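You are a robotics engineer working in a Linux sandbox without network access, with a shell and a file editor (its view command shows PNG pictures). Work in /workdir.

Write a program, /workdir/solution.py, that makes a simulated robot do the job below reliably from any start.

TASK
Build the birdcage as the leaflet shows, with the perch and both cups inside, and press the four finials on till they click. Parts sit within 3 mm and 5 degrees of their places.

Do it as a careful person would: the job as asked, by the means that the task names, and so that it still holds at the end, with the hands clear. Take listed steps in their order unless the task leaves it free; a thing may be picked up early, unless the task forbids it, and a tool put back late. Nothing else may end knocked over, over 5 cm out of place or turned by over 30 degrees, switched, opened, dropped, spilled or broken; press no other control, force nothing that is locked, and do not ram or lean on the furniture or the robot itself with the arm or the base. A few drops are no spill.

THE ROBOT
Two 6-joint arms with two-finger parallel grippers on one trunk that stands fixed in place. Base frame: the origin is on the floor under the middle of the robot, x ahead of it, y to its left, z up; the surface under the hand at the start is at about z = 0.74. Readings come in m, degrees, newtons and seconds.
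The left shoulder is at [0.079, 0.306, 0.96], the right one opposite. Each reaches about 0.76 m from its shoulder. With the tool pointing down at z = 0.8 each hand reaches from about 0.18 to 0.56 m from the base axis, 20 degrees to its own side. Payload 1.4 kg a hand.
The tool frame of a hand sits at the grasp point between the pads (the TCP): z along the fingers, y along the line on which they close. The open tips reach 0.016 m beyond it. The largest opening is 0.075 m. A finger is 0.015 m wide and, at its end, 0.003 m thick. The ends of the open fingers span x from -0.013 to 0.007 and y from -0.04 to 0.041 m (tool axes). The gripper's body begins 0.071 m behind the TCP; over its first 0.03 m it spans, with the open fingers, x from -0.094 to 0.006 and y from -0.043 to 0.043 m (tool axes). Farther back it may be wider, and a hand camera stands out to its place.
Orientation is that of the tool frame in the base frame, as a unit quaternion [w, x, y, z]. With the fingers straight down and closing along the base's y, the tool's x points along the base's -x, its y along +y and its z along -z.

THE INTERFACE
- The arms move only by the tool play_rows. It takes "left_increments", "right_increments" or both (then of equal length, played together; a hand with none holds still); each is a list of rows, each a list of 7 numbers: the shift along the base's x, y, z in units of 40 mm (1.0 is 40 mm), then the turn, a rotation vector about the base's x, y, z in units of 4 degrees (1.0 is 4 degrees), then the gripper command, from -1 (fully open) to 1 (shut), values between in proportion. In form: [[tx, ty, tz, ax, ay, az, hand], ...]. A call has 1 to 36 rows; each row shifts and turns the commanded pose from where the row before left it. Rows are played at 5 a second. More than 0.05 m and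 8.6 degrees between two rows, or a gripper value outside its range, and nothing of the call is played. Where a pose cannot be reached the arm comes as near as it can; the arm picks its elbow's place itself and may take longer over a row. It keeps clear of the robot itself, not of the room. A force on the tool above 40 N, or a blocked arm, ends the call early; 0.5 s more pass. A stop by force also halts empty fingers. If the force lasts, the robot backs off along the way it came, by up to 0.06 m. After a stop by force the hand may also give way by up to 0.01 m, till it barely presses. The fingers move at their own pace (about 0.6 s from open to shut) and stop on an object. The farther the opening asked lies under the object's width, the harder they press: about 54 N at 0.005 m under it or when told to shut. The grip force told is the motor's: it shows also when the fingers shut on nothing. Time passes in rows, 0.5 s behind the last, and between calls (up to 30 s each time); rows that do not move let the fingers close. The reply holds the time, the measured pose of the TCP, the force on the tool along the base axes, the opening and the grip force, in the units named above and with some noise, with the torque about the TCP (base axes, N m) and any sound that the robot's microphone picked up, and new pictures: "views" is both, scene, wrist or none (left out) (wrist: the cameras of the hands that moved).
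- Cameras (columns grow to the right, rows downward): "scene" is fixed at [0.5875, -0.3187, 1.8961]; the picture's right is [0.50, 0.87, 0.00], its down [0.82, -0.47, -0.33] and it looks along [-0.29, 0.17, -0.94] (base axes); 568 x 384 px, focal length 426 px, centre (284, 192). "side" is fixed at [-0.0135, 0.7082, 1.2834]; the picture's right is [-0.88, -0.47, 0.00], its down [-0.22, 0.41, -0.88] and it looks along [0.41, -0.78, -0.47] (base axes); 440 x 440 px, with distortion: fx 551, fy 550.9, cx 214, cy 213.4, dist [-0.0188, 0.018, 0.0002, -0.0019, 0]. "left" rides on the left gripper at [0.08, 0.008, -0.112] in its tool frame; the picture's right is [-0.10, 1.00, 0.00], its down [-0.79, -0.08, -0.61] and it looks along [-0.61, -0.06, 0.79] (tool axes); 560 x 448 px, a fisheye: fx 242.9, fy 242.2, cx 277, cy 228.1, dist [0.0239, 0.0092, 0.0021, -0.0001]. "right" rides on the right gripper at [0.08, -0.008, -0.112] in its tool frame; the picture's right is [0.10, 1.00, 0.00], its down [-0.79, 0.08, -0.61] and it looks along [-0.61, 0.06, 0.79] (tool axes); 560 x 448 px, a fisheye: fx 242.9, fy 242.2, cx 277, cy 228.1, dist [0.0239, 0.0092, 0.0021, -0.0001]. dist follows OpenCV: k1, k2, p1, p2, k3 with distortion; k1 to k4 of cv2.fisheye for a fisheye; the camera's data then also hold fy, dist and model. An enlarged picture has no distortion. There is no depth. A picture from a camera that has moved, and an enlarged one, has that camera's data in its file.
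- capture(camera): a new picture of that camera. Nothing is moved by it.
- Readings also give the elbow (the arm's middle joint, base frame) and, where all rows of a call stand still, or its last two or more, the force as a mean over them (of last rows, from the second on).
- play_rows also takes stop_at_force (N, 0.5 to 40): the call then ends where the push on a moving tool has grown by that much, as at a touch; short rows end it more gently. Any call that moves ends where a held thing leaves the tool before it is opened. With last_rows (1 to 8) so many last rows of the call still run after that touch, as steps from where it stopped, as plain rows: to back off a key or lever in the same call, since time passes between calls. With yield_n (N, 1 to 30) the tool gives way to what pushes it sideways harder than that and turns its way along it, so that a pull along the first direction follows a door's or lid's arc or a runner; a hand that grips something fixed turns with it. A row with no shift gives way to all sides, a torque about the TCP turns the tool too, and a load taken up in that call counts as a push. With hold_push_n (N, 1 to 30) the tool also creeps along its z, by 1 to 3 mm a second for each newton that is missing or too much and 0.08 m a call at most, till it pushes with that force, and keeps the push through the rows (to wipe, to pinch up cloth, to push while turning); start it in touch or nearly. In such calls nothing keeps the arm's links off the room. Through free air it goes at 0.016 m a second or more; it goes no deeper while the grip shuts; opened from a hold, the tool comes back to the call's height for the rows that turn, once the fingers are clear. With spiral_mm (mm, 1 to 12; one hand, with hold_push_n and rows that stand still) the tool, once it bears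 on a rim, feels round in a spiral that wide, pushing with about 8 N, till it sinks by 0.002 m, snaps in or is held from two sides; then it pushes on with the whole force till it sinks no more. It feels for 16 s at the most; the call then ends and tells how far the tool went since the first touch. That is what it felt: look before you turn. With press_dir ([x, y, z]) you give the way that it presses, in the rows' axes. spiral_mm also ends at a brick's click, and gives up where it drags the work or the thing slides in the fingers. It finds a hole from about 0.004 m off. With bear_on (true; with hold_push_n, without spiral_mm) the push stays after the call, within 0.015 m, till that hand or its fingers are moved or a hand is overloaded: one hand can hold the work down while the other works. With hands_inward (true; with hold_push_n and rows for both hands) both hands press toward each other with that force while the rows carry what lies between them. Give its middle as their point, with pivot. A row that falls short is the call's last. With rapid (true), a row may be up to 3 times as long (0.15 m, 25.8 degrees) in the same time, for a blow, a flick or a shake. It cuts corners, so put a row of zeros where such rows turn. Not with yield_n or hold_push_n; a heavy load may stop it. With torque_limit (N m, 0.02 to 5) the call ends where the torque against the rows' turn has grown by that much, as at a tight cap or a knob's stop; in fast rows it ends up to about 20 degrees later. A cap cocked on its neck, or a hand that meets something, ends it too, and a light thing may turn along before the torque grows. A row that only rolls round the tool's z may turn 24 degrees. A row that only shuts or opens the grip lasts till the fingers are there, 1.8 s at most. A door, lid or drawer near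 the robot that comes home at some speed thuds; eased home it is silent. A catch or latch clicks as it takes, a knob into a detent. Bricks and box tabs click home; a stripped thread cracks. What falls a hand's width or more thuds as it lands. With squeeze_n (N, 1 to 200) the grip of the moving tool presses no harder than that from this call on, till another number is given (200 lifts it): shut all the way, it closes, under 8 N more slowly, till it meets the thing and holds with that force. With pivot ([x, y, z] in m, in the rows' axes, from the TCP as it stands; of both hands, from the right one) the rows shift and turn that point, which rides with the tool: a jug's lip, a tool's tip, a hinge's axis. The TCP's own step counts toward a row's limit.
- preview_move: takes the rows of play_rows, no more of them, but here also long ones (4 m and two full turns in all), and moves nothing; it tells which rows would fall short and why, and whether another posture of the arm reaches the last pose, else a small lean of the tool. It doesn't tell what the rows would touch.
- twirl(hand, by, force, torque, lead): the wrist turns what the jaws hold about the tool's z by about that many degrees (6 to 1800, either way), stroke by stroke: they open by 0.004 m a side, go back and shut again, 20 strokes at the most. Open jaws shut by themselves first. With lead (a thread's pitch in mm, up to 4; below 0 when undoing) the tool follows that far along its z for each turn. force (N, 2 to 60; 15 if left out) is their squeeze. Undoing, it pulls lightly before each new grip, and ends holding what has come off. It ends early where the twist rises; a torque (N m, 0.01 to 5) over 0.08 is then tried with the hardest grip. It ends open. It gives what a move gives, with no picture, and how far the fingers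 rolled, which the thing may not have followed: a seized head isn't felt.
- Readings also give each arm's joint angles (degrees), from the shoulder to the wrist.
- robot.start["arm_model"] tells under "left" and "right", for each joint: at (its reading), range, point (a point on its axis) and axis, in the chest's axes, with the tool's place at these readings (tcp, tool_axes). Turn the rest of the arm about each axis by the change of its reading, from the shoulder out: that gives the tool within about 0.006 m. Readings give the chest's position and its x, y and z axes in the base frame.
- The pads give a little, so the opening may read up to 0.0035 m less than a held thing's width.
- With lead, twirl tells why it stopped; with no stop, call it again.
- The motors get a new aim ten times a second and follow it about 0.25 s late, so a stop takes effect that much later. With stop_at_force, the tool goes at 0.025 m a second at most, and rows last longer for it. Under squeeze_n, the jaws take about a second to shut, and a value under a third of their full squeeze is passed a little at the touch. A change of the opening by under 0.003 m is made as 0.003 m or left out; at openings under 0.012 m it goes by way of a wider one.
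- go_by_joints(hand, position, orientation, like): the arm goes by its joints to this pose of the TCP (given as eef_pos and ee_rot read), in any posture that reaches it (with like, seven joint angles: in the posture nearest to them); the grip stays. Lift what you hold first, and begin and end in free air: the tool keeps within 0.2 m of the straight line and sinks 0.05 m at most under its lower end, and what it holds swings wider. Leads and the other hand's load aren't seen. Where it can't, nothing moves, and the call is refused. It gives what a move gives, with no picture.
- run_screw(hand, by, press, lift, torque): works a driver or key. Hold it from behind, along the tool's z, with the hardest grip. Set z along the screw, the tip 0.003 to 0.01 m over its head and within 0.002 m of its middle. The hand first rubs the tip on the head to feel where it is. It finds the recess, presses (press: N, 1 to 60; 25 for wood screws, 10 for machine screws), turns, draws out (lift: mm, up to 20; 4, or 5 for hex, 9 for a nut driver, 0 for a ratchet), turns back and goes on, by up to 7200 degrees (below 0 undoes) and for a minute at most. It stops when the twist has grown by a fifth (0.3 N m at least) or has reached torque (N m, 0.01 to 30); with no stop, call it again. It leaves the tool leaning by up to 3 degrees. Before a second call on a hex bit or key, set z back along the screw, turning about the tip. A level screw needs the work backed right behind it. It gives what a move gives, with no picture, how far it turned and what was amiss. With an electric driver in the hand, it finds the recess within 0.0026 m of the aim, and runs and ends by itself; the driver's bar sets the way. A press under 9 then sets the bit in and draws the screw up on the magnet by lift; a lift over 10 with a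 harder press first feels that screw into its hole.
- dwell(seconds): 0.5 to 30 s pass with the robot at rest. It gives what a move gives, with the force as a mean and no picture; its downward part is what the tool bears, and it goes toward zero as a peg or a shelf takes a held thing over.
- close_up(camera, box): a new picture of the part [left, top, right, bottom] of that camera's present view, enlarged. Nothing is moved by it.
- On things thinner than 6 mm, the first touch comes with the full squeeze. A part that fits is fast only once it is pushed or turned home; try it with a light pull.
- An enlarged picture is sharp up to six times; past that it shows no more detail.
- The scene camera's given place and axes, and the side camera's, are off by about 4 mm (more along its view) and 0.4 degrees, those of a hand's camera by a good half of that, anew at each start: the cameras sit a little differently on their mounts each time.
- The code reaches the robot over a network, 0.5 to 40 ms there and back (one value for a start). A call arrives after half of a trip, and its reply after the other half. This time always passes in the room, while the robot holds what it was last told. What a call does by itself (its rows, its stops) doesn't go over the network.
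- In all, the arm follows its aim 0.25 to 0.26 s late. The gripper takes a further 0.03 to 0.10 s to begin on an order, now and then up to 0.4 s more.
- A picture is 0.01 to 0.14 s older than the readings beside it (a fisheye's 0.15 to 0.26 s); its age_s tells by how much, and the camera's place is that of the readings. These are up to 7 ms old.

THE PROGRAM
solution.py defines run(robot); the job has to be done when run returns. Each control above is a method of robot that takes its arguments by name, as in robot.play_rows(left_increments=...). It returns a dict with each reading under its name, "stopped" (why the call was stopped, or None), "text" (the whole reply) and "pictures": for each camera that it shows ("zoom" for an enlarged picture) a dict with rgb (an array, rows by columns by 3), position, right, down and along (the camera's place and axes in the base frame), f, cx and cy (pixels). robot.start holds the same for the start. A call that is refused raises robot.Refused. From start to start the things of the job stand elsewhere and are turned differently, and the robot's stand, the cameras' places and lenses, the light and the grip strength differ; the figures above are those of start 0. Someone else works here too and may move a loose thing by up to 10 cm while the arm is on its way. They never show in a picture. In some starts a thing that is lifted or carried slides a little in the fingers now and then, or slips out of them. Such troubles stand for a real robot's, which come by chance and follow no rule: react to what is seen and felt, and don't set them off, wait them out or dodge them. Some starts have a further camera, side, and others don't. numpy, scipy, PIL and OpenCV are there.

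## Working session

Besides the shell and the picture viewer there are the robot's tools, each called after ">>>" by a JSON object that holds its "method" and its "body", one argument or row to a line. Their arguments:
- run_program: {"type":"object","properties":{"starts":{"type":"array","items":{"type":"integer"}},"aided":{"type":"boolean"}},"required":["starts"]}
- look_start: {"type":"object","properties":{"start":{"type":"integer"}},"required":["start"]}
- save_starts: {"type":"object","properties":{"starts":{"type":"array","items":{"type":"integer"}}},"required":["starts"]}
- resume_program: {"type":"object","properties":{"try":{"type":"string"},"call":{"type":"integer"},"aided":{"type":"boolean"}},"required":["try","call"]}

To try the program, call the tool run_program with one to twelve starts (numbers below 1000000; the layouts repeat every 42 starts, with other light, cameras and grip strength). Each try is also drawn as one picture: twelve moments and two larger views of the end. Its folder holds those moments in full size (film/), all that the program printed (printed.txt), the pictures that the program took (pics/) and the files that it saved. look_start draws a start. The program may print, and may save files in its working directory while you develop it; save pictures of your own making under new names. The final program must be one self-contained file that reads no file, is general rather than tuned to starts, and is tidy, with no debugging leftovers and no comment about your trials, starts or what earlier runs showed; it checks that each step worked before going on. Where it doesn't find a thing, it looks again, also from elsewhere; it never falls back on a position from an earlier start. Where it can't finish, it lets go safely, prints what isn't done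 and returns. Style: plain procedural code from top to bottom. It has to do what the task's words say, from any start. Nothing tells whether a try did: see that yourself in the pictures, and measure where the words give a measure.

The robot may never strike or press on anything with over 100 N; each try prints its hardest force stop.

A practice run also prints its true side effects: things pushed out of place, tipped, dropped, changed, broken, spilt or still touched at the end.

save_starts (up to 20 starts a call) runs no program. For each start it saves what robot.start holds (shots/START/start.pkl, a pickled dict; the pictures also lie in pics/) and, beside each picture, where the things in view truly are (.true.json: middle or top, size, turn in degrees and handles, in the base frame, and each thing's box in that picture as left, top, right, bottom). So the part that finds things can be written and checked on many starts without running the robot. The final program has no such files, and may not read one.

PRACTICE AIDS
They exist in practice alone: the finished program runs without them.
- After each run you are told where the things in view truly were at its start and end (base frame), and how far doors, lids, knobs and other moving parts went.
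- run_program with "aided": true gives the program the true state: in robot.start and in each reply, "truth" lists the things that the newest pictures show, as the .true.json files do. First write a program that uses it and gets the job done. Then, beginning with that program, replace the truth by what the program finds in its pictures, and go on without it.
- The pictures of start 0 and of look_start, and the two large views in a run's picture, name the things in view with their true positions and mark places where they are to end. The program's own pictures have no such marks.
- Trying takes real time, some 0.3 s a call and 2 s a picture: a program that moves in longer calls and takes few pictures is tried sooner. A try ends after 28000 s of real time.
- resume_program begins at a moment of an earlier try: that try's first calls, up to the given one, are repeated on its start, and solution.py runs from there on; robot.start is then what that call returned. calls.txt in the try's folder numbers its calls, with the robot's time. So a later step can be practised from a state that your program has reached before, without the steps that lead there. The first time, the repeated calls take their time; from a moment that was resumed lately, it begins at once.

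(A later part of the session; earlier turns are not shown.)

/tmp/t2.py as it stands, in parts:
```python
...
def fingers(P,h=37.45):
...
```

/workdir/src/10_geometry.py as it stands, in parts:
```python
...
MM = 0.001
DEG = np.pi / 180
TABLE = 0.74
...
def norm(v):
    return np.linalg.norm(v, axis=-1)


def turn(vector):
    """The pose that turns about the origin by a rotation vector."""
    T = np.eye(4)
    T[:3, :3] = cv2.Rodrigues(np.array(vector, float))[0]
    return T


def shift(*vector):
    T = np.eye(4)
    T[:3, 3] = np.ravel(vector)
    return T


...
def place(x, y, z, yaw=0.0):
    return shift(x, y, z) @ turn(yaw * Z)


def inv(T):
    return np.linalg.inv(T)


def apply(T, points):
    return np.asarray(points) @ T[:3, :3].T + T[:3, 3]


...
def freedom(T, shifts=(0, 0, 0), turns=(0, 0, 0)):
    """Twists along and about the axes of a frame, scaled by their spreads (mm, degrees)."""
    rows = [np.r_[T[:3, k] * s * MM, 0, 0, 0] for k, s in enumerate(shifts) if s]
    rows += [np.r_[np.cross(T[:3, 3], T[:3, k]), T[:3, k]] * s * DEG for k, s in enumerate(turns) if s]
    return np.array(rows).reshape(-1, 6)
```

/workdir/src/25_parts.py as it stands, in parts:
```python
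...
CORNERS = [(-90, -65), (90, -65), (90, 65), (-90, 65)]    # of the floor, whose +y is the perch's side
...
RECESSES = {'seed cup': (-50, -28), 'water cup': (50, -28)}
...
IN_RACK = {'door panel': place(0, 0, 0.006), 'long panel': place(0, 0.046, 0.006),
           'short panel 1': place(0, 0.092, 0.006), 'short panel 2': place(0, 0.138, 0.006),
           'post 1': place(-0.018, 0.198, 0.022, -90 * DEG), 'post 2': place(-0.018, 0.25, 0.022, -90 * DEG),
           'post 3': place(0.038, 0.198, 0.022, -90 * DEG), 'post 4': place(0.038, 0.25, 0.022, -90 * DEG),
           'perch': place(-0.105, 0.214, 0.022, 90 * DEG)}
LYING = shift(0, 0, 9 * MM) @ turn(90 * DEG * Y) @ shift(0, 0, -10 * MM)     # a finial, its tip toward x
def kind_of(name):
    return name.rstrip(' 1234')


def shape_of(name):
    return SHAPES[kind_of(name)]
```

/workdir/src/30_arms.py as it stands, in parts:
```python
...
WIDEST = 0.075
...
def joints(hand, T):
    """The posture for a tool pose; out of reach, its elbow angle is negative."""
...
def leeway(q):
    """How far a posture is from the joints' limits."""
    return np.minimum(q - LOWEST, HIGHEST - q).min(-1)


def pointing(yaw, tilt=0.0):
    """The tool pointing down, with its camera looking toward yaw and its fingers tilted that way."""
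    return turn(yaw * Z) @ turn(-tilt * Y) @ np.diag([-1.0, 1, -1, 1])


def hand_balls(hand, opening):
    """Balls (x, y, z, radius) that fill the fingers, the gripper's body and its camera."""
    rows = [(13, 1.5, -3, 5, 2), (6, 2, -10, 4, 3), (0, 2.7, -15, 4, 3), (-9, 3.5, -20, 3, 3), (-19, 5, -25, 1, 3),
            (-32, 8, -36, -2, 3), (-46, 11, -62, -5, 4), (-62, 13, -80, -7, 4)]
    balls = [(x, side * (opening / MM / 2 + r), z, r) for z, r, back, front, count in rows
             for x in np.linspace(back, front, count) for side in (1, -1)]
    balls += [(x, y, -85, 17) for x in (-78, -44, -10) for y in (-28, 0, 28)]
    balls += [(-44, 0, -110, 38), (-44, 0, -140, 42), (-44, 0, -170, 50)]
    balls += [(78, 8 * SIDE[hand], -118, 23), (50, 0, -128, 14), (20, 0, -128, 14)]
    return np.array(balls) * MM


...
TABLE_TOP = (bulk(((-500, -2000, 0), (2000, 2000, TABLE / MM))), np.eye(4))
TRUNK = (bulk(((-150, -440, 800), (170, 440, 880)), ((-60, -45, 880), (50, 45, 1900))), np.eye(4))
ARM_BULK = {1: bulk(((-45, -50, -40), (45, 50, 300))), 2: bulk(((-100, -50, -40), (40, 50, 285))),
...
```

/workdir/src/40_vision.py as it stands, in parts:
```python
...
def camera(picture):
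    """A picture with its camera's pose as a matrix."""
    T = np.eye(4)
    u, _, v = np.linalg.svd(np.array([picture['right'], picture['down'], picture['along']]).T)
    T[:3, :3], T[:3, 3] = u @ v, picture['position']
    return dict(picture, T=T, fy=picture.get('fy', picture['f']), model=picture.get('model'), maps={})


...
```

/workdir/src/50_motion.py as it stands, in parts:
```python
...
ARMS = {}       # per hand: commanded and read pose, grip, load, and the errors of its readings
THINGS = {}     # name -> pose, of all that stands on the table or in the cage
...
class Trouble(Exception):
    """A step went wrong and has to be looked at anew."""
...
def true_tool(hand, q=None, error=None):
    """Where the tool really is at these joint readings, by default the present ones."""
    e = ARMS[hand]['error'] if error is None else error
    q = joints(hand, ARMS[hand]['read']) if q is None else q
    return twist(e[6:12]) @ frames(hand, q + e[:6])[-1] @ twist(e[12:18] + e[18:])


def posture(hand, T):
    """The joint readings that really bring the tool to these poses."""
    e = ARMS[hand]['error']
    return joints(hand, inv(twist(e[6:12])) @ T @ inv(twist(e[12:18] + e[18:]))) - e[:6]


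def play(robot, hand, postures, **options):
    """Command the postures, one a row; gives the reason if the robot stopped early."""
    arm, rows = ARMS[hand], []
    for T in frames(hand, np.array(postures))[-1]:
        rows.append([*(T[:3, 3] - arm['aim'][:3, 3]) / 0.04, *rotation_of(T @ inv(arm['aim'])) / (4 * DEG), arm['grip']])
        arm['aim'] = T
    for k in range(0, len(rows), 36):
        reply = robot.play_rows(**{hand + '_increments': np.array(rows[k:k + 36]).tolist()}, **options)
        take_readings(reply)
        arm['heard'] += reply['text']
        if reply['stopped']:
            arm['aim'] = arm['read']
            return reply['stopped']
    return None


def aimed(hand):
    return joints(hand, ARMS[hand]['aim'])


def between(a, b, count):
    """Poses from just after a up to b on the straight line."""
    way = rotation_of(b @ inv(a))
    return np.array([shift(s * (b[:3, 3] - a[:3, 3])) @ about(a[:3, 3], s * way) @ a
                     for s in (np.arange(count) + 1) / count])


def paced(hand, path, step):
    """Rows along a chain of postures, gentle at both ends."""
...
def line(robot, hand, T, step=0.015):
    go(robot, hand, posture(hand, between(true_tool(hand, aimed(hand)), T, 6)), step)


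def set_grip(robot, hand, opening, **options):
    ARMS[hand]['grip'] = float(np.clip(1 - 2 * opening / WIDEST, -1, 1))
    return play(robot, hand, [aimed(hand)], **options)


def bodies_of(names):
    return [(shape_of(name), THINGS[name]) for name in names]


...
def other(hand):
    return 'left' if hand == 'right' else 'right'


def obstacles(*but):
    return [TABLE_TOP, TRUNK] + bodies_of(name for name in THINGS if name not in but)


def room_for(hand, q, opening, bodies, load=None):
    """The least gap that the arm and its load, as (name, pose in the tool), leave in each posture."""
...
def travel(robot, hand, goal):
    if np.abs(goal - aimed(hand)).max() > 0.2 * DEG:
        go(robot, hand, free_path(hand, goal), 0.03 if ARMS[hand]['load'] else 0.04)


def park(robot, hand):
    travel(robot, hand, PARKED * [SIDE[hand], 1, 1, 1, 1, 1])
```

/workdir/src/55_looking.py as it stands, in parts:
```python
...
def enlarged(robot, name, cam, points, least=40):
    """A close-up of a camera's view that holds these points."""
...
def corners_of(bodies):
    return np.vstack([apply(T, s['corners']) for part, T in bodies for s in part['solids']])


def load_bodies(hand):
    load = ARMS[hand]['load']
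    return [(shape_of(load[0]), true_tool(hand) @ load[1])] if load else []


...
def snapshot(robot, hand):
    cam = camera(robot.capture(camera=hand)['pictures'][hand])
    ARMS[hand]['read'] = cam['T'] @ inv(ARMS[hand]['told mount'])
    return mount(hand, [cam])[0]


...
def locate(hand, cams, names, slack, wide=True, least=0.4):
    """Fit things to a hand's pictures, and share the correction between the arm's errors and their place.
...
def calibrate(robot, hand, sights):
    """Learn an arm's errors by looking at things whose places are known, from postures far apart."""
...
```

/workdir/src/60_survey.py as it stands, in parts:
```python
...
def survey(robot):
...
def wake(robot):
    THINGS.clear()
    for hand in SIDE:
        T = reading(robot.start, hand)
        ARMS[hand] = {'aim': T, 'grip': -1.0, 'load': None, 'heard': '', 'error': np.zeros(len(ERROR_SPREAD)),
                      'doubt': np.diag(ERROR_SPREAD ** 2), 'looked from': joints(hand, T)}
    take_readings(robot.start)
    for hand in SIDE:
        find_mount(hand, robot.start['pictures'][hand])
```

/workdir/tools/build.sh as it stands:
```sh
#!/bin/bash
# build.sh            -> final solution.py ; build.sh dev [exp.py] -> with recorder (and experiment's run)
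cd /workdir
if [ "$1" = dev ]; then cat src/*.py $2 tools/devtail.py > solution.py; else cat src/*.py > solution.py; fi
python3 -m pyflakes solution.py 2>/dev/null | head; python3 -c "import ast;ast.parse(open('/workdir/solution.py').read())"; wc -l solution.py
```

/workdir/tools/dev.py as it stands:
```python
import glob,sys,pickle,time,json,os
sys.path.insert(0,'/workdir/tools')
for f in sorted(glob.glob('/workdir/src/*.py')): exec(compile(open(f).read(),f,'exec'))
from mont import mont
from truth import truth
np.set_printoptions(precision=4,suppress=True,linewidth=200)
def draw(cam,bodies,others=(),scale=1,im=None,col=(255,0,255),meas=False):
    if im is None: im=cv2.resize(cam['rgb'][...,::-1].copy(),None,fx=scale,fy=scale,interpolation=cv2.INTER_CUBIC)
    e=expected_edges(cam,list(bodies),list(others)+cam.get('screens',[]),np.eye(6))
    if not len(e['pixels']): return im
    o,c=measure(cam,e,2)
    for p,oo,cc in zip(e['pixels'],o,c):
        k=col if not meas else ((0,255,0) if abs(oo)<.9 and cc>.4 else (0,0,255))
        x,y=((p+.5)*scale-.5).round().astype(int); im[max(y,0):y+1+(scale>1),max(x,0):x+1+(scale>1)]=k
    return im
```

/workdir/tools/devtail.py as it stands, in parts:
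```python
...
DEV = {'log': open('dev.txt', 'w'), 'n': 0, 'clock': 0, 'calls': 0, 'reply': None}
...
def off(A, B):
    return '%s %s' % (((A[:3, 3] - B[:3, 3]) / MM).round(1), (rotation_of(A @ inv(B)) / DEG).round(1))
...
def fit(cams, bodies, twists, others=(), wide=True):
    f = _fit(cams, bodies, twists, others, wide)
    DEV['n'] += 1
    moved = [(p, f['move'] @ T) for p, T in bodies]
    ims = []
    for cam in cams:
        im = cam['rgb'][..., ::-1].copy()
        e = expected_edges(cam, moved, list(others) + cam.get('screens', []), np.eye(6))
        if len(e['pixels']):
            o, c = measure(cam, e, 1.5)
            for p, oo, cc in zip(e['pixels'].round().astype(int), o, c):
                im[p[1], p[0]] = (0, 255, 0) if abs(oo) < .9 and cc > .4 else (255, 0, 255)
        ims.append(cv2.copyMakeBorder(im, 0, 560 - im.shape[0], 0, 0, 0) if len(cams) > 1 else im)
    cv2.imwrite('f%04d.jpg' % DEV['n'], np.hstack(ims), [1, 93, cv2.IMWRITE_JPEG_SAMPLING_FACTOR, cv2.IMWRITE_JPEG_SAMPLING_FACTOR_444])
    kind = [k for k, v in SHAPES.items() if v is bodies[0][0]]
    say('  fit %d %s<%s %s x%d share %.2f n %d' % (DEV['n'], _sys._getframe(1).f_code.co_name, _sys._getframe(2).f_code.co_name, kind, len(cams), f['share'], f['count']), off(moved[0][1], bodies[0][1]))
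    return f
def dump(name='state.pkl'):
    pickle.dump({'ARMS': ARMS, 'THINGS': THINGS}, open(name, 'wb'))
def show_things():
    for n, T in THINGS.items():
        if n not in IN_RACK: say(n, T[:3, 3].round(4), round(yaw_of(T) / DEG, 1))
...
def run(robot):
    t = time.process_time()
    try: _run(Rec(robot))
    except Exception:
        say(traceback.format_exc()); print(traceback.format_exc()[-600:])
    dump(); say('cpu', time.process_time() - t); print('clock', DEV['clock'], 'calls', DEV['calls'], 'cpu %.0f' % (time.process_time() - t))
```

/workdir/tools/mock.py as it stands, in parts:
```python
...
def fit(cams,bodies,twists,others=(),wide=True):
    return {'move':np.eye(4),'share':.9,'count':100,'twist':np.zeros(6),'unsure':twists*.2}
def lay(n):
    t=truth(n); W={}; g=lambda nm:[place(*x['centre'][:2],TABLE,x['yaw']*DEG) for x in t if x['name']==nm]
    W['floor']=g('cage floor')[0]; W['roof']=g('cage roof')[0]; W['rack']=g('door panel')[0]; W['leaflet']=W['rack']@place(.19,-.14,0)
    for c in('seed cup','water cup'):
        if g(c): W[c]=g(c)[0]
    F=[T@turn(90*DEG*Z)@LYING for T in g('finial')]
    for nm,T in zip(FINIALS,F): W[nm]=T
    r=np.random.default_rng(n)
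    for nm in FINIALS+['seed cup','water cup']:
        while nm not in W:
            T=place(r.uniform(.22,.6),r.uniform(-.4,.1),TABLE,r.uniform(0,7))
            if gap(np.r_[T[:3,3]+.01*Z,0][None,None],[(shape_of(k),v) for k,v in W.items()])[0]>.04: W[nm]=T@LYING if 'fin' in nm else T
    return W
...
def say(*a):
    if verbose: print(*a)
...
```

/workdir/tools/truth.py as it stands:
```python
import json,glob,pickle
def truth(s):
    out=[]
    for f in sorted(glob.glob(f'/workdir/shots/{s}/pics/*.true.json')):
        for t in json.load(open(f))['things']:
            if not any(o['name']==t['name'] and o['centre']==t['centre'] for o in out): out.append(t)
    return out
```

```bash
cd /workdir; python3 - <<'E'
s=open('src/30_arms.py').read()
s=s.replace("rows = [(13, 1.5, -3, 5, 2), (6, 2, -10, 4, 3),","rows = [(6, 2, -10, 4, 3),").replace("(50, 45, 1900)","(50, 45, 1400)")
s=s.replace('"""Balls (x, y, z, radius) that fill the fingers, the gripper\'s body and its camera."""','"""Balls (x, y, z, radius) that fill the fingers but for their very tips, the body and the camera."""')
open('src/30_arms.py','w').write(s)
s=open('src/50_motion.py').read()
s=s.replace('''        if reply['stopped']:
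            arm['aim'] = arm['read']
            return reply['stopped']
''','''        if reply['stopped'] or 'out of reach' in reply['text']:
            arm['aim'] = arm['read']
            return reply['stopped'] or 'out of reach'
''')
open('src/50_motion.py','w').write(s)
s=open('tools/mock.py').read()
s=s.replace("T@turn(90*DEG*Z)@LYING","T@LYING")
open('tools/mock.py','w').write(s)
s=open('tools/devtail.py').read()
s=s.replace("    DEV['n'] += 1\n","""    DEV['n'] += 1
    DEV.setdefault('fits', {})[DEV['n']] = ([dict({k: v for k, v in c.items() if k not in ('rgb', 'maps')}, sum=int(c['rgb'][::4, ::4].sum())) for c in cams], list(bodies), twists, list(others), wide, f)
""").replace("    dump(); say","    dump(); pickle.dump(DEV.get('fits'), open('fits.pkl', 'wb')); say")
open('tools/devtail.py','w').write(s)
E
cat >> tools/dev.py <<'E'
_IDX={}
def refit(run,n):
    """inputs of fit number n of a run: cams,bodies,twists,others,wide,result"""
    run='/workdir/runs/'+run
    if run not in _IDX:
        _IDX[run]=(pickle.load(open(run+'/fits.pkl','rb')),{int(cv2.imread(f)[::4,::4].sum()):f for f in glob.glob(run+'/pics/*.png')})
    F,I=_IDX[run]; c,*rest=F[n]
    return ([dict(x,rgb=cv2.imread(I[x['sum']])[...,::-1].copy(),maps={}) for x in c],*rest)
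E
cat > src/70_planning.py <<'E'
# ---------------------------------------------------------------- choosing grasps

ROUND = range(0, 360, 15)
# Per kind: the gripped point, the yaws to grip it from, where the pads meet it (all mm and degrees),
# its width there, the opening to come with, and the squeeze (N).
GRIPS = {'floor': ((0, -28, 20.5), (90, 270), (1, 0, 11), 63, 75, 200),
         'cup': ((0, 0, 22), ROUND, (-2, 0, 6), 36, 56, 10),
         'perch': ((0, 0, 59), (0, 180), (-4, 0, 0), 13, 34, 200),
         'post': ((0, 0, 114), (0, 90, 180, 270), (-4, 0, 0), 20, 38, 200),
         'panel': ((0, 0, 121), (0, 180), (-4, 0, 2), 8, 28, 200),
         'roof': ((0, 0, 69), ROUND, (-3, 0, 6), 26, 50, 200),
         'finial': ((0, 0, 9), ROUND, (1, 0, 10), 18, 36, 200)}


def grip_of(name):
    point, yaws, pad, width, opening, squeeze = GRIPS[kind_of(name).split()[-1]]
    return {'point': np.array(point) * MM, 'yaws': np.array(yaws) * DEG, 'pad': np.array(pad) * MM,
            'width': width * MM, 'opening': opening * MM, 'squeeze': squeeze}


def grasps_of(name, T):
    """Tool poses in a thing's frame that close level and come from above while it stands at T."""
    grip = grip_of(name)
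    grasps = np.array([shift(grip['point']) @ pointing(yaw, tilt) @ shift(-grip['pad'])
                       for yaw in grip['yaws'] for tilt in np.arange(-180, 180, 7.5) * DEG])
    tools = T @ grasps
    return grasps[(np.abs(tools[:, 2, 1]) < 0.13) & (tools[:, 2, 2] < -0.55)]


def ease(hand, tools, height):
    """How well tool poses, and the way up from them, suit an arm; below -5 they cannot be taken."""
    free = np.minimum(leeway(posture(hand, tools)), leeway(posture(hand, shift(height * Z) @ tools)))
    tilt = np.arctan2(-tools[..., 2, 0], -tools[..., 2, 2])
    score = np.minimum(free / (25 * DEG), 1) - 0.5 * (tilt / (45 * DEG) - 0.25) ** 2
    return np.where((free > 4 * DEG) & (np.abs(tilt) < 56 * DEG), score, -9)


def roominess(hand, tools, height, opening, bodies):
    """The same for the room round the hand."""
    room = np.min([room_for(hand, posture(hand, shift(h * Z) @ tools), opening, bodies)
                   for h in np.linspace(0, height, int(height / 0.03) + 2)], 0)
    return np.where(room > 2.5 * MM, np.minimum(room / (8 * MM), 1), -9)


def plan_move(name, goals, lift, drop, costs=0.0, start=None):
    """The best hand, grasp and goal for lifting a thing by so much and lowering it by so much to a goal."""
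    start = THINGS[name] if start is None else start
    goals, opening, plans = np.array(goals), grip_of(name)['opening'], []
    others = obstacles(name)
    for hand in ARMS:
        grasps = grasps_of(name, start)
        grasps = grasps[ease(hand, start @ grasps, lift) > -5]
        if not len(grasps):
            continue
        itself = [] if name == 'floor' else [(shape_of(name), start)]
        taking = ease(hand, start @ grasps, lift) + roominess(hand, start @ grasps, lift, opening, others + itself)
        best = np.argsort(-taking)[:60]
        grasps, taking = grasps[best], taking[best]
        score = taking + ease(hand, goals[:, None] @ grasps, drop) - np.reshape(costs, (-1, 1))
        for first in range(0, 3000, 300):
            goal, grasp = np.unravel_index(np.argsort(-score, axis=None)[first:first + 300], score.shape)
            if not len(goal) or score[goal[0], grasp[0]] < -4:
                break
            total = score[goal, grasp] + roominess(hand, goals[goal] @ grasps[grasp], drop, opening, others)
            k = total.argmax()
            if total[k] > -4:
                plans.append({'score': total[k], 'hand': hand, 'grasp': grasps[grasp[k]], 'goal': goal[k]})
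                break
    return max(plans, key=lambda plan: plan['score'], default=None)


E
cat > src/75_handling.py <<'E'
# ---------------------------------------------------------------- taking and setting down

def settle(robot, hand, T, point=(0, 0, 0), tolerance=0.4 * MM, tries=5):
    """Creep to a true tool pose against the joints' friction, till a point of the tool is near enough."""
    want = posture(hand, T)
    for _ in range(tries):
        if norm(apply(true_tool(hand), point) - apply(T, point)) < tolerance:
            break
        play(robot, hand, [aimed(hand) + 0.7 * (want - joints(hand, ARMS[hand]['read']))])


def nudge(robot, hand, move, step=0.01, **options):
    """Move the commanded pose by a motion of the world, which keeps its lead over the friction."""
    T = true_tool(hand, aimed(hand))
    return play(robot, hand, paced(hand, [aimed(hand), *posture(hand, between(T, move @ T, 4))], step), **options)


def see(robot, hand, names, slack, points=None):
    """Find things with a hand's camera, then more finely in a close-up of some points."""
    cam = snapshot(robot, hand)
    cams = [cam] if points is None else [cam, enlarged(robot, hand, cam, points)]
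    return locate(hand, cams, names, slack)


def see_load(hand, cams, slack=1.0):
    """Find how the load sits between the fingers."""
    name, held = ARMS[hand]['load']
    tool = true_tool(hand)
    pads = tool @ shift(grip_of(name)['pad'])
    twists = freedom(pads, np.array([1.5, 0.3, 1.5]) * slack, np.array([0.7, 1.5, 0.7]) * slack)
    found = fit(cams, load_bodies(hand), twists, [TRUNK] + bodies_of(THINGS))
    if found['share'] > 0.35:
        ARMS[hand]['load'] = (name, inv(tool) @ found['move'] @ tool @ held)
    return found['share'] > 0.35


def take(robot, hand, name, grasp, lift):
    """Come down on a thing, looking on the way, grip it and lift it."""
    arm, grip = ARMS[hand], grip_of(name)
    park(robot, other(hand))
    arm['grip'] = 1 - 2 * grip['opening'] / WIDEST
    small = np.ptp(corners_of(bodies_of([name])), axis=0).max() < 0.06
    travel(robot, hand, posture(hand, shift(0.06 * Z) @ THINGS[name] @ grasp))
    names = [name] + [n for n in ['rack', *IN_RACK] if name in IN_RACK and n in THINGS and n != name and n not in PLACED]
    if not see(robot, hand, names, 2.5, corners_of(bodies_of([name])) if small else None):
        raise Trouble(f'the {name} is not where it was')
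    line(robot, hand, shift(0.025 * Z) @ THINGS[name] @ grasp)
    if not see(robot, hand, [name], 1.0, corners_of(bodies_of([name])) if small else None):
        raise Trouble(f'the {name} is not where it was')
    line(robot, hand, THINGS[name] @ grasp, 0.01)
    settle(robot, hand, THINGS[name] @ grasp, tolerance=0.8 * MM, tries=3)
    set_grip(robot, hand, 0, squeeze_n=grip['squeeze'])
    say('grip', name, arm['opening'], off(true_tool(hand), THINGS[name] @ grasp), arm['force'])
    if not -4.5 * MM < arm['opening'] - grip['width'] < 2.5 * MM:
        raise Trouble(f'the {name} is not gripped')
    arm['load'] = (name, inv(grasp))
    del THINGS[name]
    if nudge(robot, hand, shift(lift * Z)):
        raise Trouble(f'the {name} does not lift')


def let_go(robot, hand, T, rise=0.04):
    """Open the hand, leaving its load at T, and draw it up."""
    arm = ARMS[hand]
    name, arm['load'] = arm['load'][0], None
    THINGS[name] = T
    set_grip(robot, hand, grip_of(name)['opening'], squeeze_n=200)
    nudge(robot, hand, shift(rise * Z), 0.015)


PLACED = []


E
cat > exp/e2.py <<'E'
def sink(hand, goal):
    return (true_tool(hand) @ ARMS[hand]['load'][1])[2, 3] - goal[2, 3]

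def put_in(robot, name, seats, entry, lift, tip, mode='spiral'):
    plan = plan_move(name, [THINGS['floor'] @ s for s in seats], lift, entry + 0.02)
    hand, grasp, seat = plan['hand'], plan['grasp'], seats[plan['goal']]
    arm = ARMS[hand]
    say('PLAN', name, hand, round(plan['score'], 2), (posture(hand, THINGS[name] @ grasp) / DEG).round(), (posture(hand, THINGS['floor'] @ seat @ grasp) / DEG).round())
    take(robot, hand, name, grasp, lift)
    cage = ['floor'] + PLACED
    travel(robot, hand, posture(hand, shift((entry + 0.02) * Z) @ THINGS['floor'] @ seat @ grasp))
    for k in range(3):
        cam = snapshot(robot, hand)
        goal = THINGS['floor'] @ seat
        cams = [cam] + ([enlarged(robot, hand, cam, apply(shift(entry * Z) @ goal, tip))] if k else [])
        locate(hand, cams, cage, 1.0); see_load(hand, cams, 1 if k == 0 else .5)
        goal = THINGS['floor'] @ seat
        T = shift((entry + 0.003) * Z) @ goal @ inv(arm['load'][1])
        point = apply(arm['load'][1], np.mean(tip, 0))
        say('seen off', ((apply(true_tool(hand), point) - apply(T, point)) / MM).round(2), off(true_tool(hand), T), 'load', off(arm['load'][1], inv(grasp)))
        if k == 0: line(robot, hand, T, 0.01)
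        for j in range(5):
            settle(robot, hand, T, point, 0.25 * MM, 1)
            say('   settle', ((apply(true_tool(hand), point) - apply(T, point)) / MM).round(2), arm['force'])
            if norm(apply(true_tool(hand), point) - apply(T, point)) < .25 * MM: break
    f0 = arm['force']
    for j in range(4):
        nudge(robot, hand, shift(-0.002 * Z))
        say('   down', ((apply(true_tool(hand), point) - apply(T, point)) / MM).round(2), (arm['force'] - f0).round(1))
    if sink(hand, goal) > entry - 0.002:
        r = play(robot, hand, [aimed(hand)] * 3, hold_push_n=6, spiral_mm=3, press_dir=[0, 0, -1])
        say('   spiral', r, ((apply(true_tool(hand), point) - apply(T, point)) / MM).round(2), (arm['force'] - f0).round(1), DEV['reply']['text'].split('clock')[0])
        arm['aim'] = arm['read']
    if sink(hand, goal) < entry - 0.002:
        r = nudge(robot, hand, shift(-(sink(hand, goal) + 0.001) * Z), 0.008)
        say('   home', r, off(true_tool(hand) @ arm['load'][1], goal), (arm['force'] - f0).round(1))
    else: say('NOT IN')
    snapshot(robot, hand)
    let_go(robot, hand, goal)
    cam = snapshot(robot, hand)
    locate(hand, [cam], cage, 1.0)
    f = fit([cam], bodies_of([name]), freedom(THINGS[name], (1, 1, 1), (1, 1, 2)), bodies_of(cage))
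    PLACED.append(name)

def run(robot):
    wake(robot); survey(robot); show_things()
    R = ['rack'] + list(IN_RACK)
    for hand, sights in (('right', [(['floor'], 2), (['roof'], 2), (['floor'], 2)]), ('left', [(['floor'], 2), (R, 2), (R, 2), (['floor'], 2)])):
        say(hand, calibrate(robot, hand, sights), (ARMS[hand]['error'][:6] / DEG).round(1), (ARMS[hand]['error'][6:] * 1000).round(0))
        if hand == 'right': park(robot, hand)
    goals = [place(0.315, -0.045, TABLE, a * DEG) for a in (-15, 165)]
    plan = plan_move('floor', goals, 0.04, 0.04); hand = plan['hand']; say('PLAN', plan['hand'], plan['score'])
    take(robot, hand, 'floor', plan['grasp'], 0.04)
    see_load(hand, [snapshot(robot, hand)])
    goal = goals[plan['goal']]
    travel(robot, hand, posture(hand, shift(0.04 * Z) @ goal @ inv(ARMS[hand]['load'][1])))
    see_load(hand, [snapshot(robot, hand)])
    say('floor', off(true_tool(hand), true_tool(hand, aimed(hand))), ARMS[hand]['force'])
    line(robot, hand, goal @ inv(ARMS[hand]['load'][1]), 0.008)
    say('floor', off(true_tool(hand), true_tool(hand, aimed(hand))), ARMS[hand]['force'])
    let_go(robot, hand, goal)
    see(robot, hand, ['floor'], 3)
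    sq = np.array([(x, y, 0) for x in (-1, 1) for y in (-1, 1)]) * MM
    for name, (x, y) in RECESSES.items():
        put_in(robot, name, [place(x * MM, y * MM, .015, a * DEG) for a in ROUND], .009, .04, sq * 20)
    put_in(robot, 'perch', [place(0, .018, .024, a) for a in (0, np.pi)], .015, .03, sq * 9 - .015 * Z)
    free = [0, 1, 2, 3]
    for name in ('post 2', 'post 1', 'post 3', 'post 4'):
        seats = [place(CORNERS[i][0] * MM, CORNERS[i][1] * MM, .024, i * 90 * DEG) for i in free]
        put_in(robot, name, seats, .016, .03, sq * 10 - .016 * Z)
        free.pop(int(np.argmin([norm((THINGS['floor'] @ s - THINGS[name])[:3, 3]) for s in seats])))
    for name, seat, w in (('long panel', place(0, .065, .024), 84), ('short panel 1', place(.09, 0, .024, 90 * DEG), 60)):
        put_in(robot, name, [seat, seat @ turn(np.pi * Z)], .130, .135, sq * [w, 4, 0])
    park(robot, 'left')
E
python3 - <<'E'
import sys; sys.path.insert(0,'/workdir/tools')
from truth import truth
for s in range(42):
    t=truth(s); d=[x for x in t if x['name']=='door panel'][0]['centre']; f=[x for x in t if x['name']=='cage floor'][0]
    near=[x['name'][:4] for x in t if x['name'] in('finial','seed cup','water cup') and abs(x['centre'][0]-.315)<.15 and abs(x['centre'][1]+.045)<.135]
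    print(s,d[:2],f['centre'][:2],int(f['yaw']),len(near),end=' | ' if s%3<2 else '\n')
E
```

```text
0 [0.405, 0.071] [0.375, -0.081] -94 1 | 1 [0.405, 0.121] [0.443, -0.057] 53 1 | 2 [0.505, 0.171] [0.533, 0.015] -158 2
3 [0.505, 0.021] [0.442, -0.138] -4 1 | 4 [0.455, 0.021] [0.423, -0.155] 10 1 | 5 [0.455, 0.071] [0.489, -0.178] 170 2
6 [0.405, 0.221] [0.289, 0.068] -176 4 | 7 [0.405, 0.121] [0.396, -0.065] -94 1 | 8 [0.455, 0.071] [0.425, -0.1] -90 2
9 [0.405, 0.021] [0.38, -0.117] -89 1 | 10 [0.405, 0.171] [0.319, 0.04] -10 2 | 11 [0.405, 0.121] [0.347, -0.034] -110 0
12 [0.505, 0.171] [0.536, -0.002] -96 2 | 13 [0.405, 0.071] [0.386, -0.12] -87 1 | 14 [0.455, 0.021] [0.438, -0.126] -88 1
15 [0.505, 0.221] [0.507, 0.073] -84 3 | 16 [0.405, 0.121] [0.367, -0.026] -93 3 | 17 [0.505, 0.171] [0.389, 0.011] 177 1
18 [0.505, 0.121] [0.544, -0.046] 112 1 | 19 [0.455, 0.071] [0.408, -0.111] -81 1 | 20 [0.505, 0.171] [0.528, 0.013] -177 3
21 [0.405, 0.221] [0.437, 0.073] -40 4 | 22 [0.455, 0.221] [0.319, 0.073] 177 4 | 23 [0.405, 0.121] [0.382, -0.165] -87 1
24 [0.405, 0.071] [0.256, -0.079] -90 1 | 25 [0.505, 0.171] [0.556, -0.059] -3 1 | 26 [0.405, 0.171] [0.421, 0.035] 177 1
27 [0.505, 0.171] [0.437, 0.028] -19 0 | 28 [0.505, 0.071] [0.516, -0.101] 165 1 | 29 [0.455, 0.171] [0.412, -0.01] 73 2
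30 [0.505, 0.071] [0.481, -0.083] -91 2 | 31 [0.405, 0.171] [0.282, 0.011] -65 1 | 32 [0.455, 0.221] [0.504, 0.078] -1 2
33 [0.405, 0.071] [0.386, -0.052] -5 1 | 34 [0.505, 0.071] [0.489, -0.062] -2 1 | 35 [0.505, 0.071] [0.473, -0.083] -103 0
36 [0.405, 0.171] [0.321, 0.023] 81 3 | 37 [0.405, 0.071] [0.315, -0.11] -136 0 | 38 [0.455, 0.171] [0.493, 0.038] 12 3
39 [0.505, 0.171] [0.541, 0.015] -24 2 | 40 [0.505, 0.121] [0.527, -0.034] 19 2 | 41 [0.405, 0.021] [0.373, -0.141] -93 1
```

```bash
cd /workdir; tools/build.sh dev exp/e2.py; python3 tools/mock.py -v 11 27 2>&1 | grep -vE "settle|down|seen|home|finial|grip" | tail -60 | cut -c1-150
```

```text
1359 solution.py
start 11: floor [ 0.347 -0.034  0.74 ] -110.0
roof [ 0.504 -0.481  0.74 ] 136.0
leaflet [ 0.595 -0.019  0.74 ] 0.0
rack [0.405 0.121 0.74 ] 0.0
water cup [ 0.191 -0.271  0.74 ] -179.0
seed cup [0.532 0.043 0.74 ] -16.0
right 3 [0. 0. 0. 0. 0. 0.] [ 0.  0.  0.  0.  0.  0.  0.  0.  0.  0.  0.  0. -0.  0.  0.  0.  0. -0.]
left 4 [0. 0. 0. 0. 0. 0.] [ 0.  0.  0.  0.  0.  0.  0.  0.  0.  0.  0.  0. -0.  0. -0.  0. -0. -0.]
PLAN left 3.9930555555555554
floor [ 0. -0.  0.] [0. 0. 0.] [0 0 0]
floor [-0. -0.  0.] [-0.  0.  0.] [0 0 0]
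PLAN seed cup left 3.94 [-29.  59.  65.  34.   5. -12.] [-46.  40.  97.  20.  -5.  13.]
PLAN water cup right 2.95 [  7.  28. 137.  38.   2.   6.] [40. 49. 88. 56. 18. 53.]
PLAN perch left 3.99 [ 12.   6. 137.  36.   7. -77.] [-54.  45.  77.  52.   5. -39.]
PLAN post 2 left 3.99 [ 12.  19. 105.  48.  -2.  12.] [-53.  15. 110.  49.   5. -37.]
PLAN post 1 left 3.99 [  3.  16. 110.  54.  15. -87.] [-41.  43.  68.  55.   6. -25.]
PLAN post 3 left 3.84 [  3.  28.  93.  60. -15.  94.] [-69.  31.  88.  52.  12. -53.]
PLAN post 4 left 2.55 [  3.  28.  95.  56.  30. -86.] [-49.  55.  48.  59. -25.  52.]
PLAN long panel left 3.51 [-26.   7. 130.   9.  15. -21.] [-66.  30.  92.  33.  28. -45.]
PLAN short panel 1 left 3.7 [-16.   7. 126.  18.   8. -14.] [-57.  11. 116.  32. -22.  44.]
cpu 7.614088597
clock 298.89999999999986 calls 247 cpu 8
start 27: floor [0.437 0.028 0.74 ] -19.0
roof [ 0.392 -0.418  0.74 ] 113.0
leaflet [0.695 0.031 0.74 ] 0.0
rack [0.505 0.171 0.74 ] 0.0
water cup [ 0.465 -0.179  0.74 ] 156.0
seed cup [ 0.39  -0.188  0.74 ] -11.0
right 3 [0. 0. 0. 0. 0. 0.] [ 0.  0.  0.  0.  0.  0.  0.  0.  0.  0.  0.  0. -0.  0. -0.  0.  0. -0.]
left 4 [0. 0. 0. 0. 0. 0.] [ 0.  0.  0.  0.  0.  0.  0.  0.  0.  0.  0.  0.  0.  0.  0. -0.  0. -0.]
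PLAN left 3.9930555555555554
floor [ 0.  0. -0.] [-0. -0.  0.] [0 0 0]
floor [ 0. -0. -0.] [-0. -0.  0.] [0 0 0]
PLAN seed cup right 3.99 [ 21.  34. 112.  29.   5. -43.] [ 53.  26. 121.  28.   5. -37.]
Traceback (most recent call last):
  File "solution.py", line 1356, in run
  File "solution.py", line 1299, in run
  File "solution.py", line 1250, in put_in
  File "solution.py", line 927, in locate
  File "solution.py", line 791, in bodies_of
KeyError: 'seed cup'

Traceback (most recent call last):
  File "solution.py", line 1356, in run
  File "solution.py", line 1299, in run
  File "solution.py", line 1250, in put_in
  File "solution.py", line 927, in locate
  File "solution.py", line 791, in bodies_of
KeyError: 'seed cup'

cpu 1.478379297
clock 74.20000000000002 calls 291 cpu 1
```

```bash
cd /workdir; sed -i 's/^    THINGS.clear()/    THINGS.clear()\n    PLACED.clear()/' src/60_survey.py; tools/build.sh dev exp/e2.py; python3 tools/mock.py 11 27 2>&1 | tail
```

```text
1360 solution.py
  File "solution.py", line 852, in travel
  File "solution.py", line 776, in go
  File "solution.py", line 742, in play
  File "solution.py", line 1322, in f
  File "/workdir/tools/mock.py", line 26, in play_rows
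    assert leeway(joints(h,s.T[h]))>-1e-3,('limit',h,joints(h,s.T[h])/DEG)
           ^^^^^^^^^^^^^^^^^^^^^^^^^^^^^^
AssertionError: ('limit', 'left', array([-3.7133, 54.2153, 34.651 , 89.062 , -5.2366, 88.5679]))

clock 184.0999999999999 calls 400 cpu 4
```

>>> {"method": "run_program", "body": {
  "starts": [11,27]
}}

```text
start 11: the program ran to its end; ended at 585 s after 415 calls; force stops 8, the hardest at 50 N; side effects: aviary post is still touched; aviary post is still touched; picture: runs/011_start11/film.png
truly, at the start (base frame, m): cage floor middle [0.347, -0.034, 0.752], turned -110.0 degrees; grooved post middle [0.387, 0.371, 0.829], turned -90.0 degrees; grooved post middle [0.443, 0.371, 0.829], turned -90.0 degrees; grooved post middle [0.387, 0.319, 0.829], turned -90.0 degrees; grooved post middle [0.443, 0.319, 0.829], turned -90.0 degrees; perch middle [0.3, 0.335, 0.787], turned -90.0 degrees; seed cup middle [0.532, 0.043, 0.756], turned -16.0 degrees; water cup middle [0.191, -0.271, 0.756], turned -179.0 degrees; short panel middle [0.405, 0.259, 0.81], turned 0.0 degrees; short panel middle [0.405, 0.213, 0.81], turned 0.0 degrees; long plain panel middle [0.405, 0.167, 0.81], turned 0.0 degrees; door panel middle [0.405, 0.121, 0.81], turned 0.0 degrees; cage roof middle [0.504, -0.481, 0.78], turned 136.0 degrees; finial middle [0.547, -0.278, 0.749], turned -85.0 degrees; finial middle [0.297, -0.246, 0.749], turned 23.0 degrees; finial middle [0.48, -0.197, 0.749], turned -158.0 degrees
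truly, at the end (base frame, m): cage floor middle [0.314, -0.045, 0.752], turned 165.0 degrees; grooved post middle [0.192, 0.064, 0.832], turned -96.0 degrees; grooved post middle [0.386, -0.132, 0.831], turned 75.0 degrees; grooved post middle [0.502, -0.029, 0.76], turned -17.0 degrees; grooved post middle [0.181, -0.071, 0.836], turned -15.0 degrees; perch middle [0.335, -0.069, 0.789], turned 165.0 degrees; seed cup middle [0.369, -0.031, 0.772], turned -30.0 degrees; water cup middle [0.273, -0.006, 0.772], turned -179.0 degrees; short panel middle [0.405, 0.259, 0.81], turned 0.0 degrees; short panel middle [0.212, -0.018, 0.834], turned -111.0 degrees; long plain panel middle [0.297, -0.113, 0.828], turned -12.0 degrees; door panel middle [0.405, 0.121, 0.81], turned 0.0 degrees; cage roof middle [0.504, -0.481, 0.78], turned 136.0 degrees; finial middle [0.547, -0.278, 0.749], turned -85.0 degrees; finial middle [0.297, -0.246, 0.749], turned 23.0 degrees; finial middle [0.48, -0.197, 0.749], turned -158.0 degrees
clock 585.4 calls 415 cpu 78

start 27: the program ran to its end; ended at 325 s after 246 calls; force stops 0; side effects: none; picture: runs/011_start27/film.png
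truly, at the start (base frame, m): cage floor middle [0.437, 0.028, 0.752], turned -19.0 degrees; grooved post middle [0.487, 0.421, 0.829], turned -90.0 degrees; grooved post middle [0.543, 0.421, 0.829], turned -90.0 degrees; grooved post middle [0.487, 0.369, 0.829], turned -90.0 degrees; grooved post middle [0.543, 0.369, 0.829], turned -90.0 degrees; perch middle [0.4, 0.385, 0.787], turned -90.0 degrees; seed cup middle [0.39, -0.188, 0.756], turned -11.0 degrees; water cup middle [0.465, -0.179, 0.756], turned 156.0 degrees; short panel middle [0.505, 0.309, 0.81], turned 0.0 degrees; short panel middle [0.505, 0.263, 0.81], turned 0.0 degrees; long plain panel middle [0.505, 0.217, 0.81], turned 0.0 degrees; door panel middle [0.505, 0.171, 0.81], turned 0.0 degrees; cage roof middle [0.392, -0.418, 0.78], turned 113.0 degrees; finial middle [0.651, 0.008, 0.749], turned -18.0 degrees; finial middle [0.31, -0.206, 0.749], turned -41.0 degrees; finial middle [0.598, 0.065, 0.749], turned 18.0 degrees
truly, at the end (base frame, m): cage floor middle [0.318, -0.05, 0.752], turned -15.0 degrees; grooved post middle [0.247, 0.036, 0.831], turned -104.0 degrees; grooved post middle [0.543, 0.421, 0.829], turned -90.0 degrees; grooved post middle [0.404, -0.093, 0.774], turned 171.0 degrees; grooved post middle [0.543, 0.369, 0.829], turned -90.0 degrees; perch middle [0.322, -0.033, 0.789], turned 165.0 degrees; seed cup middle [0.262, -0.064, 0.772], turned -11.0 degrees; water cup middle [0.359, -0.09, 0.772], turned -68.0 degrees; short panel middle [0.505, 0.309, 0.81], turned 0.0 degrees; short panel middle [0.505, 0.263, 0.81], turned 0.0 degrees; long plain panel middle [0.505, 0.217, 0.81], turned 0.0 degrees; door panel middle [0.505, 0.171, 0.81], turned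 0.0 degrees; cage roof middle [0.392, -0.418, 0.78], turned 113.0 degrees; finial middle [0.651, 0.008, 0.749], turned -18.0 degrees; finial middle [0.31, -0.206, 0.749], turned -41.0 degrees; finial middle [0.598, 0.065, 0.749], turned 18.0 degrees
   ~~~~^^^^^^^^^^^^^^^^^^^^^^^^^^^^^^^^
  File "solution.py", line 1205, in take
    travel(robot, hand, posture(hand, shift(0.06 * Z) @ THINGS[name] @ grasp))
    ~~~~~~^^^^^^^^^^^^^^^^^^^^^^^^^^^^^^^^^^^^^^^^^^^^^^^^^^^^^^^^^^^^^^^^^^^^
  File "solution.py", line 852, in travel
    go(robot, hand, free_path(hand, goal), 0.03 if ARMS[hand]['load'] else 0.04)
    ~~^^^^^^^^^^^^^^^^^^^^^^^^^^^^^^^^^^^^^^^^^^^^^^^^^^^^^^^^^^^^^^^^^^^^^^^^^^
  File "solution.py", line 778, in go
    raise Trouble(f'the {hand} arm was stopped: {stopped}')
<run_path>.Trouble: the left arm was stopped: out of reach

clock 324.7 calls 246 cpu 48
```

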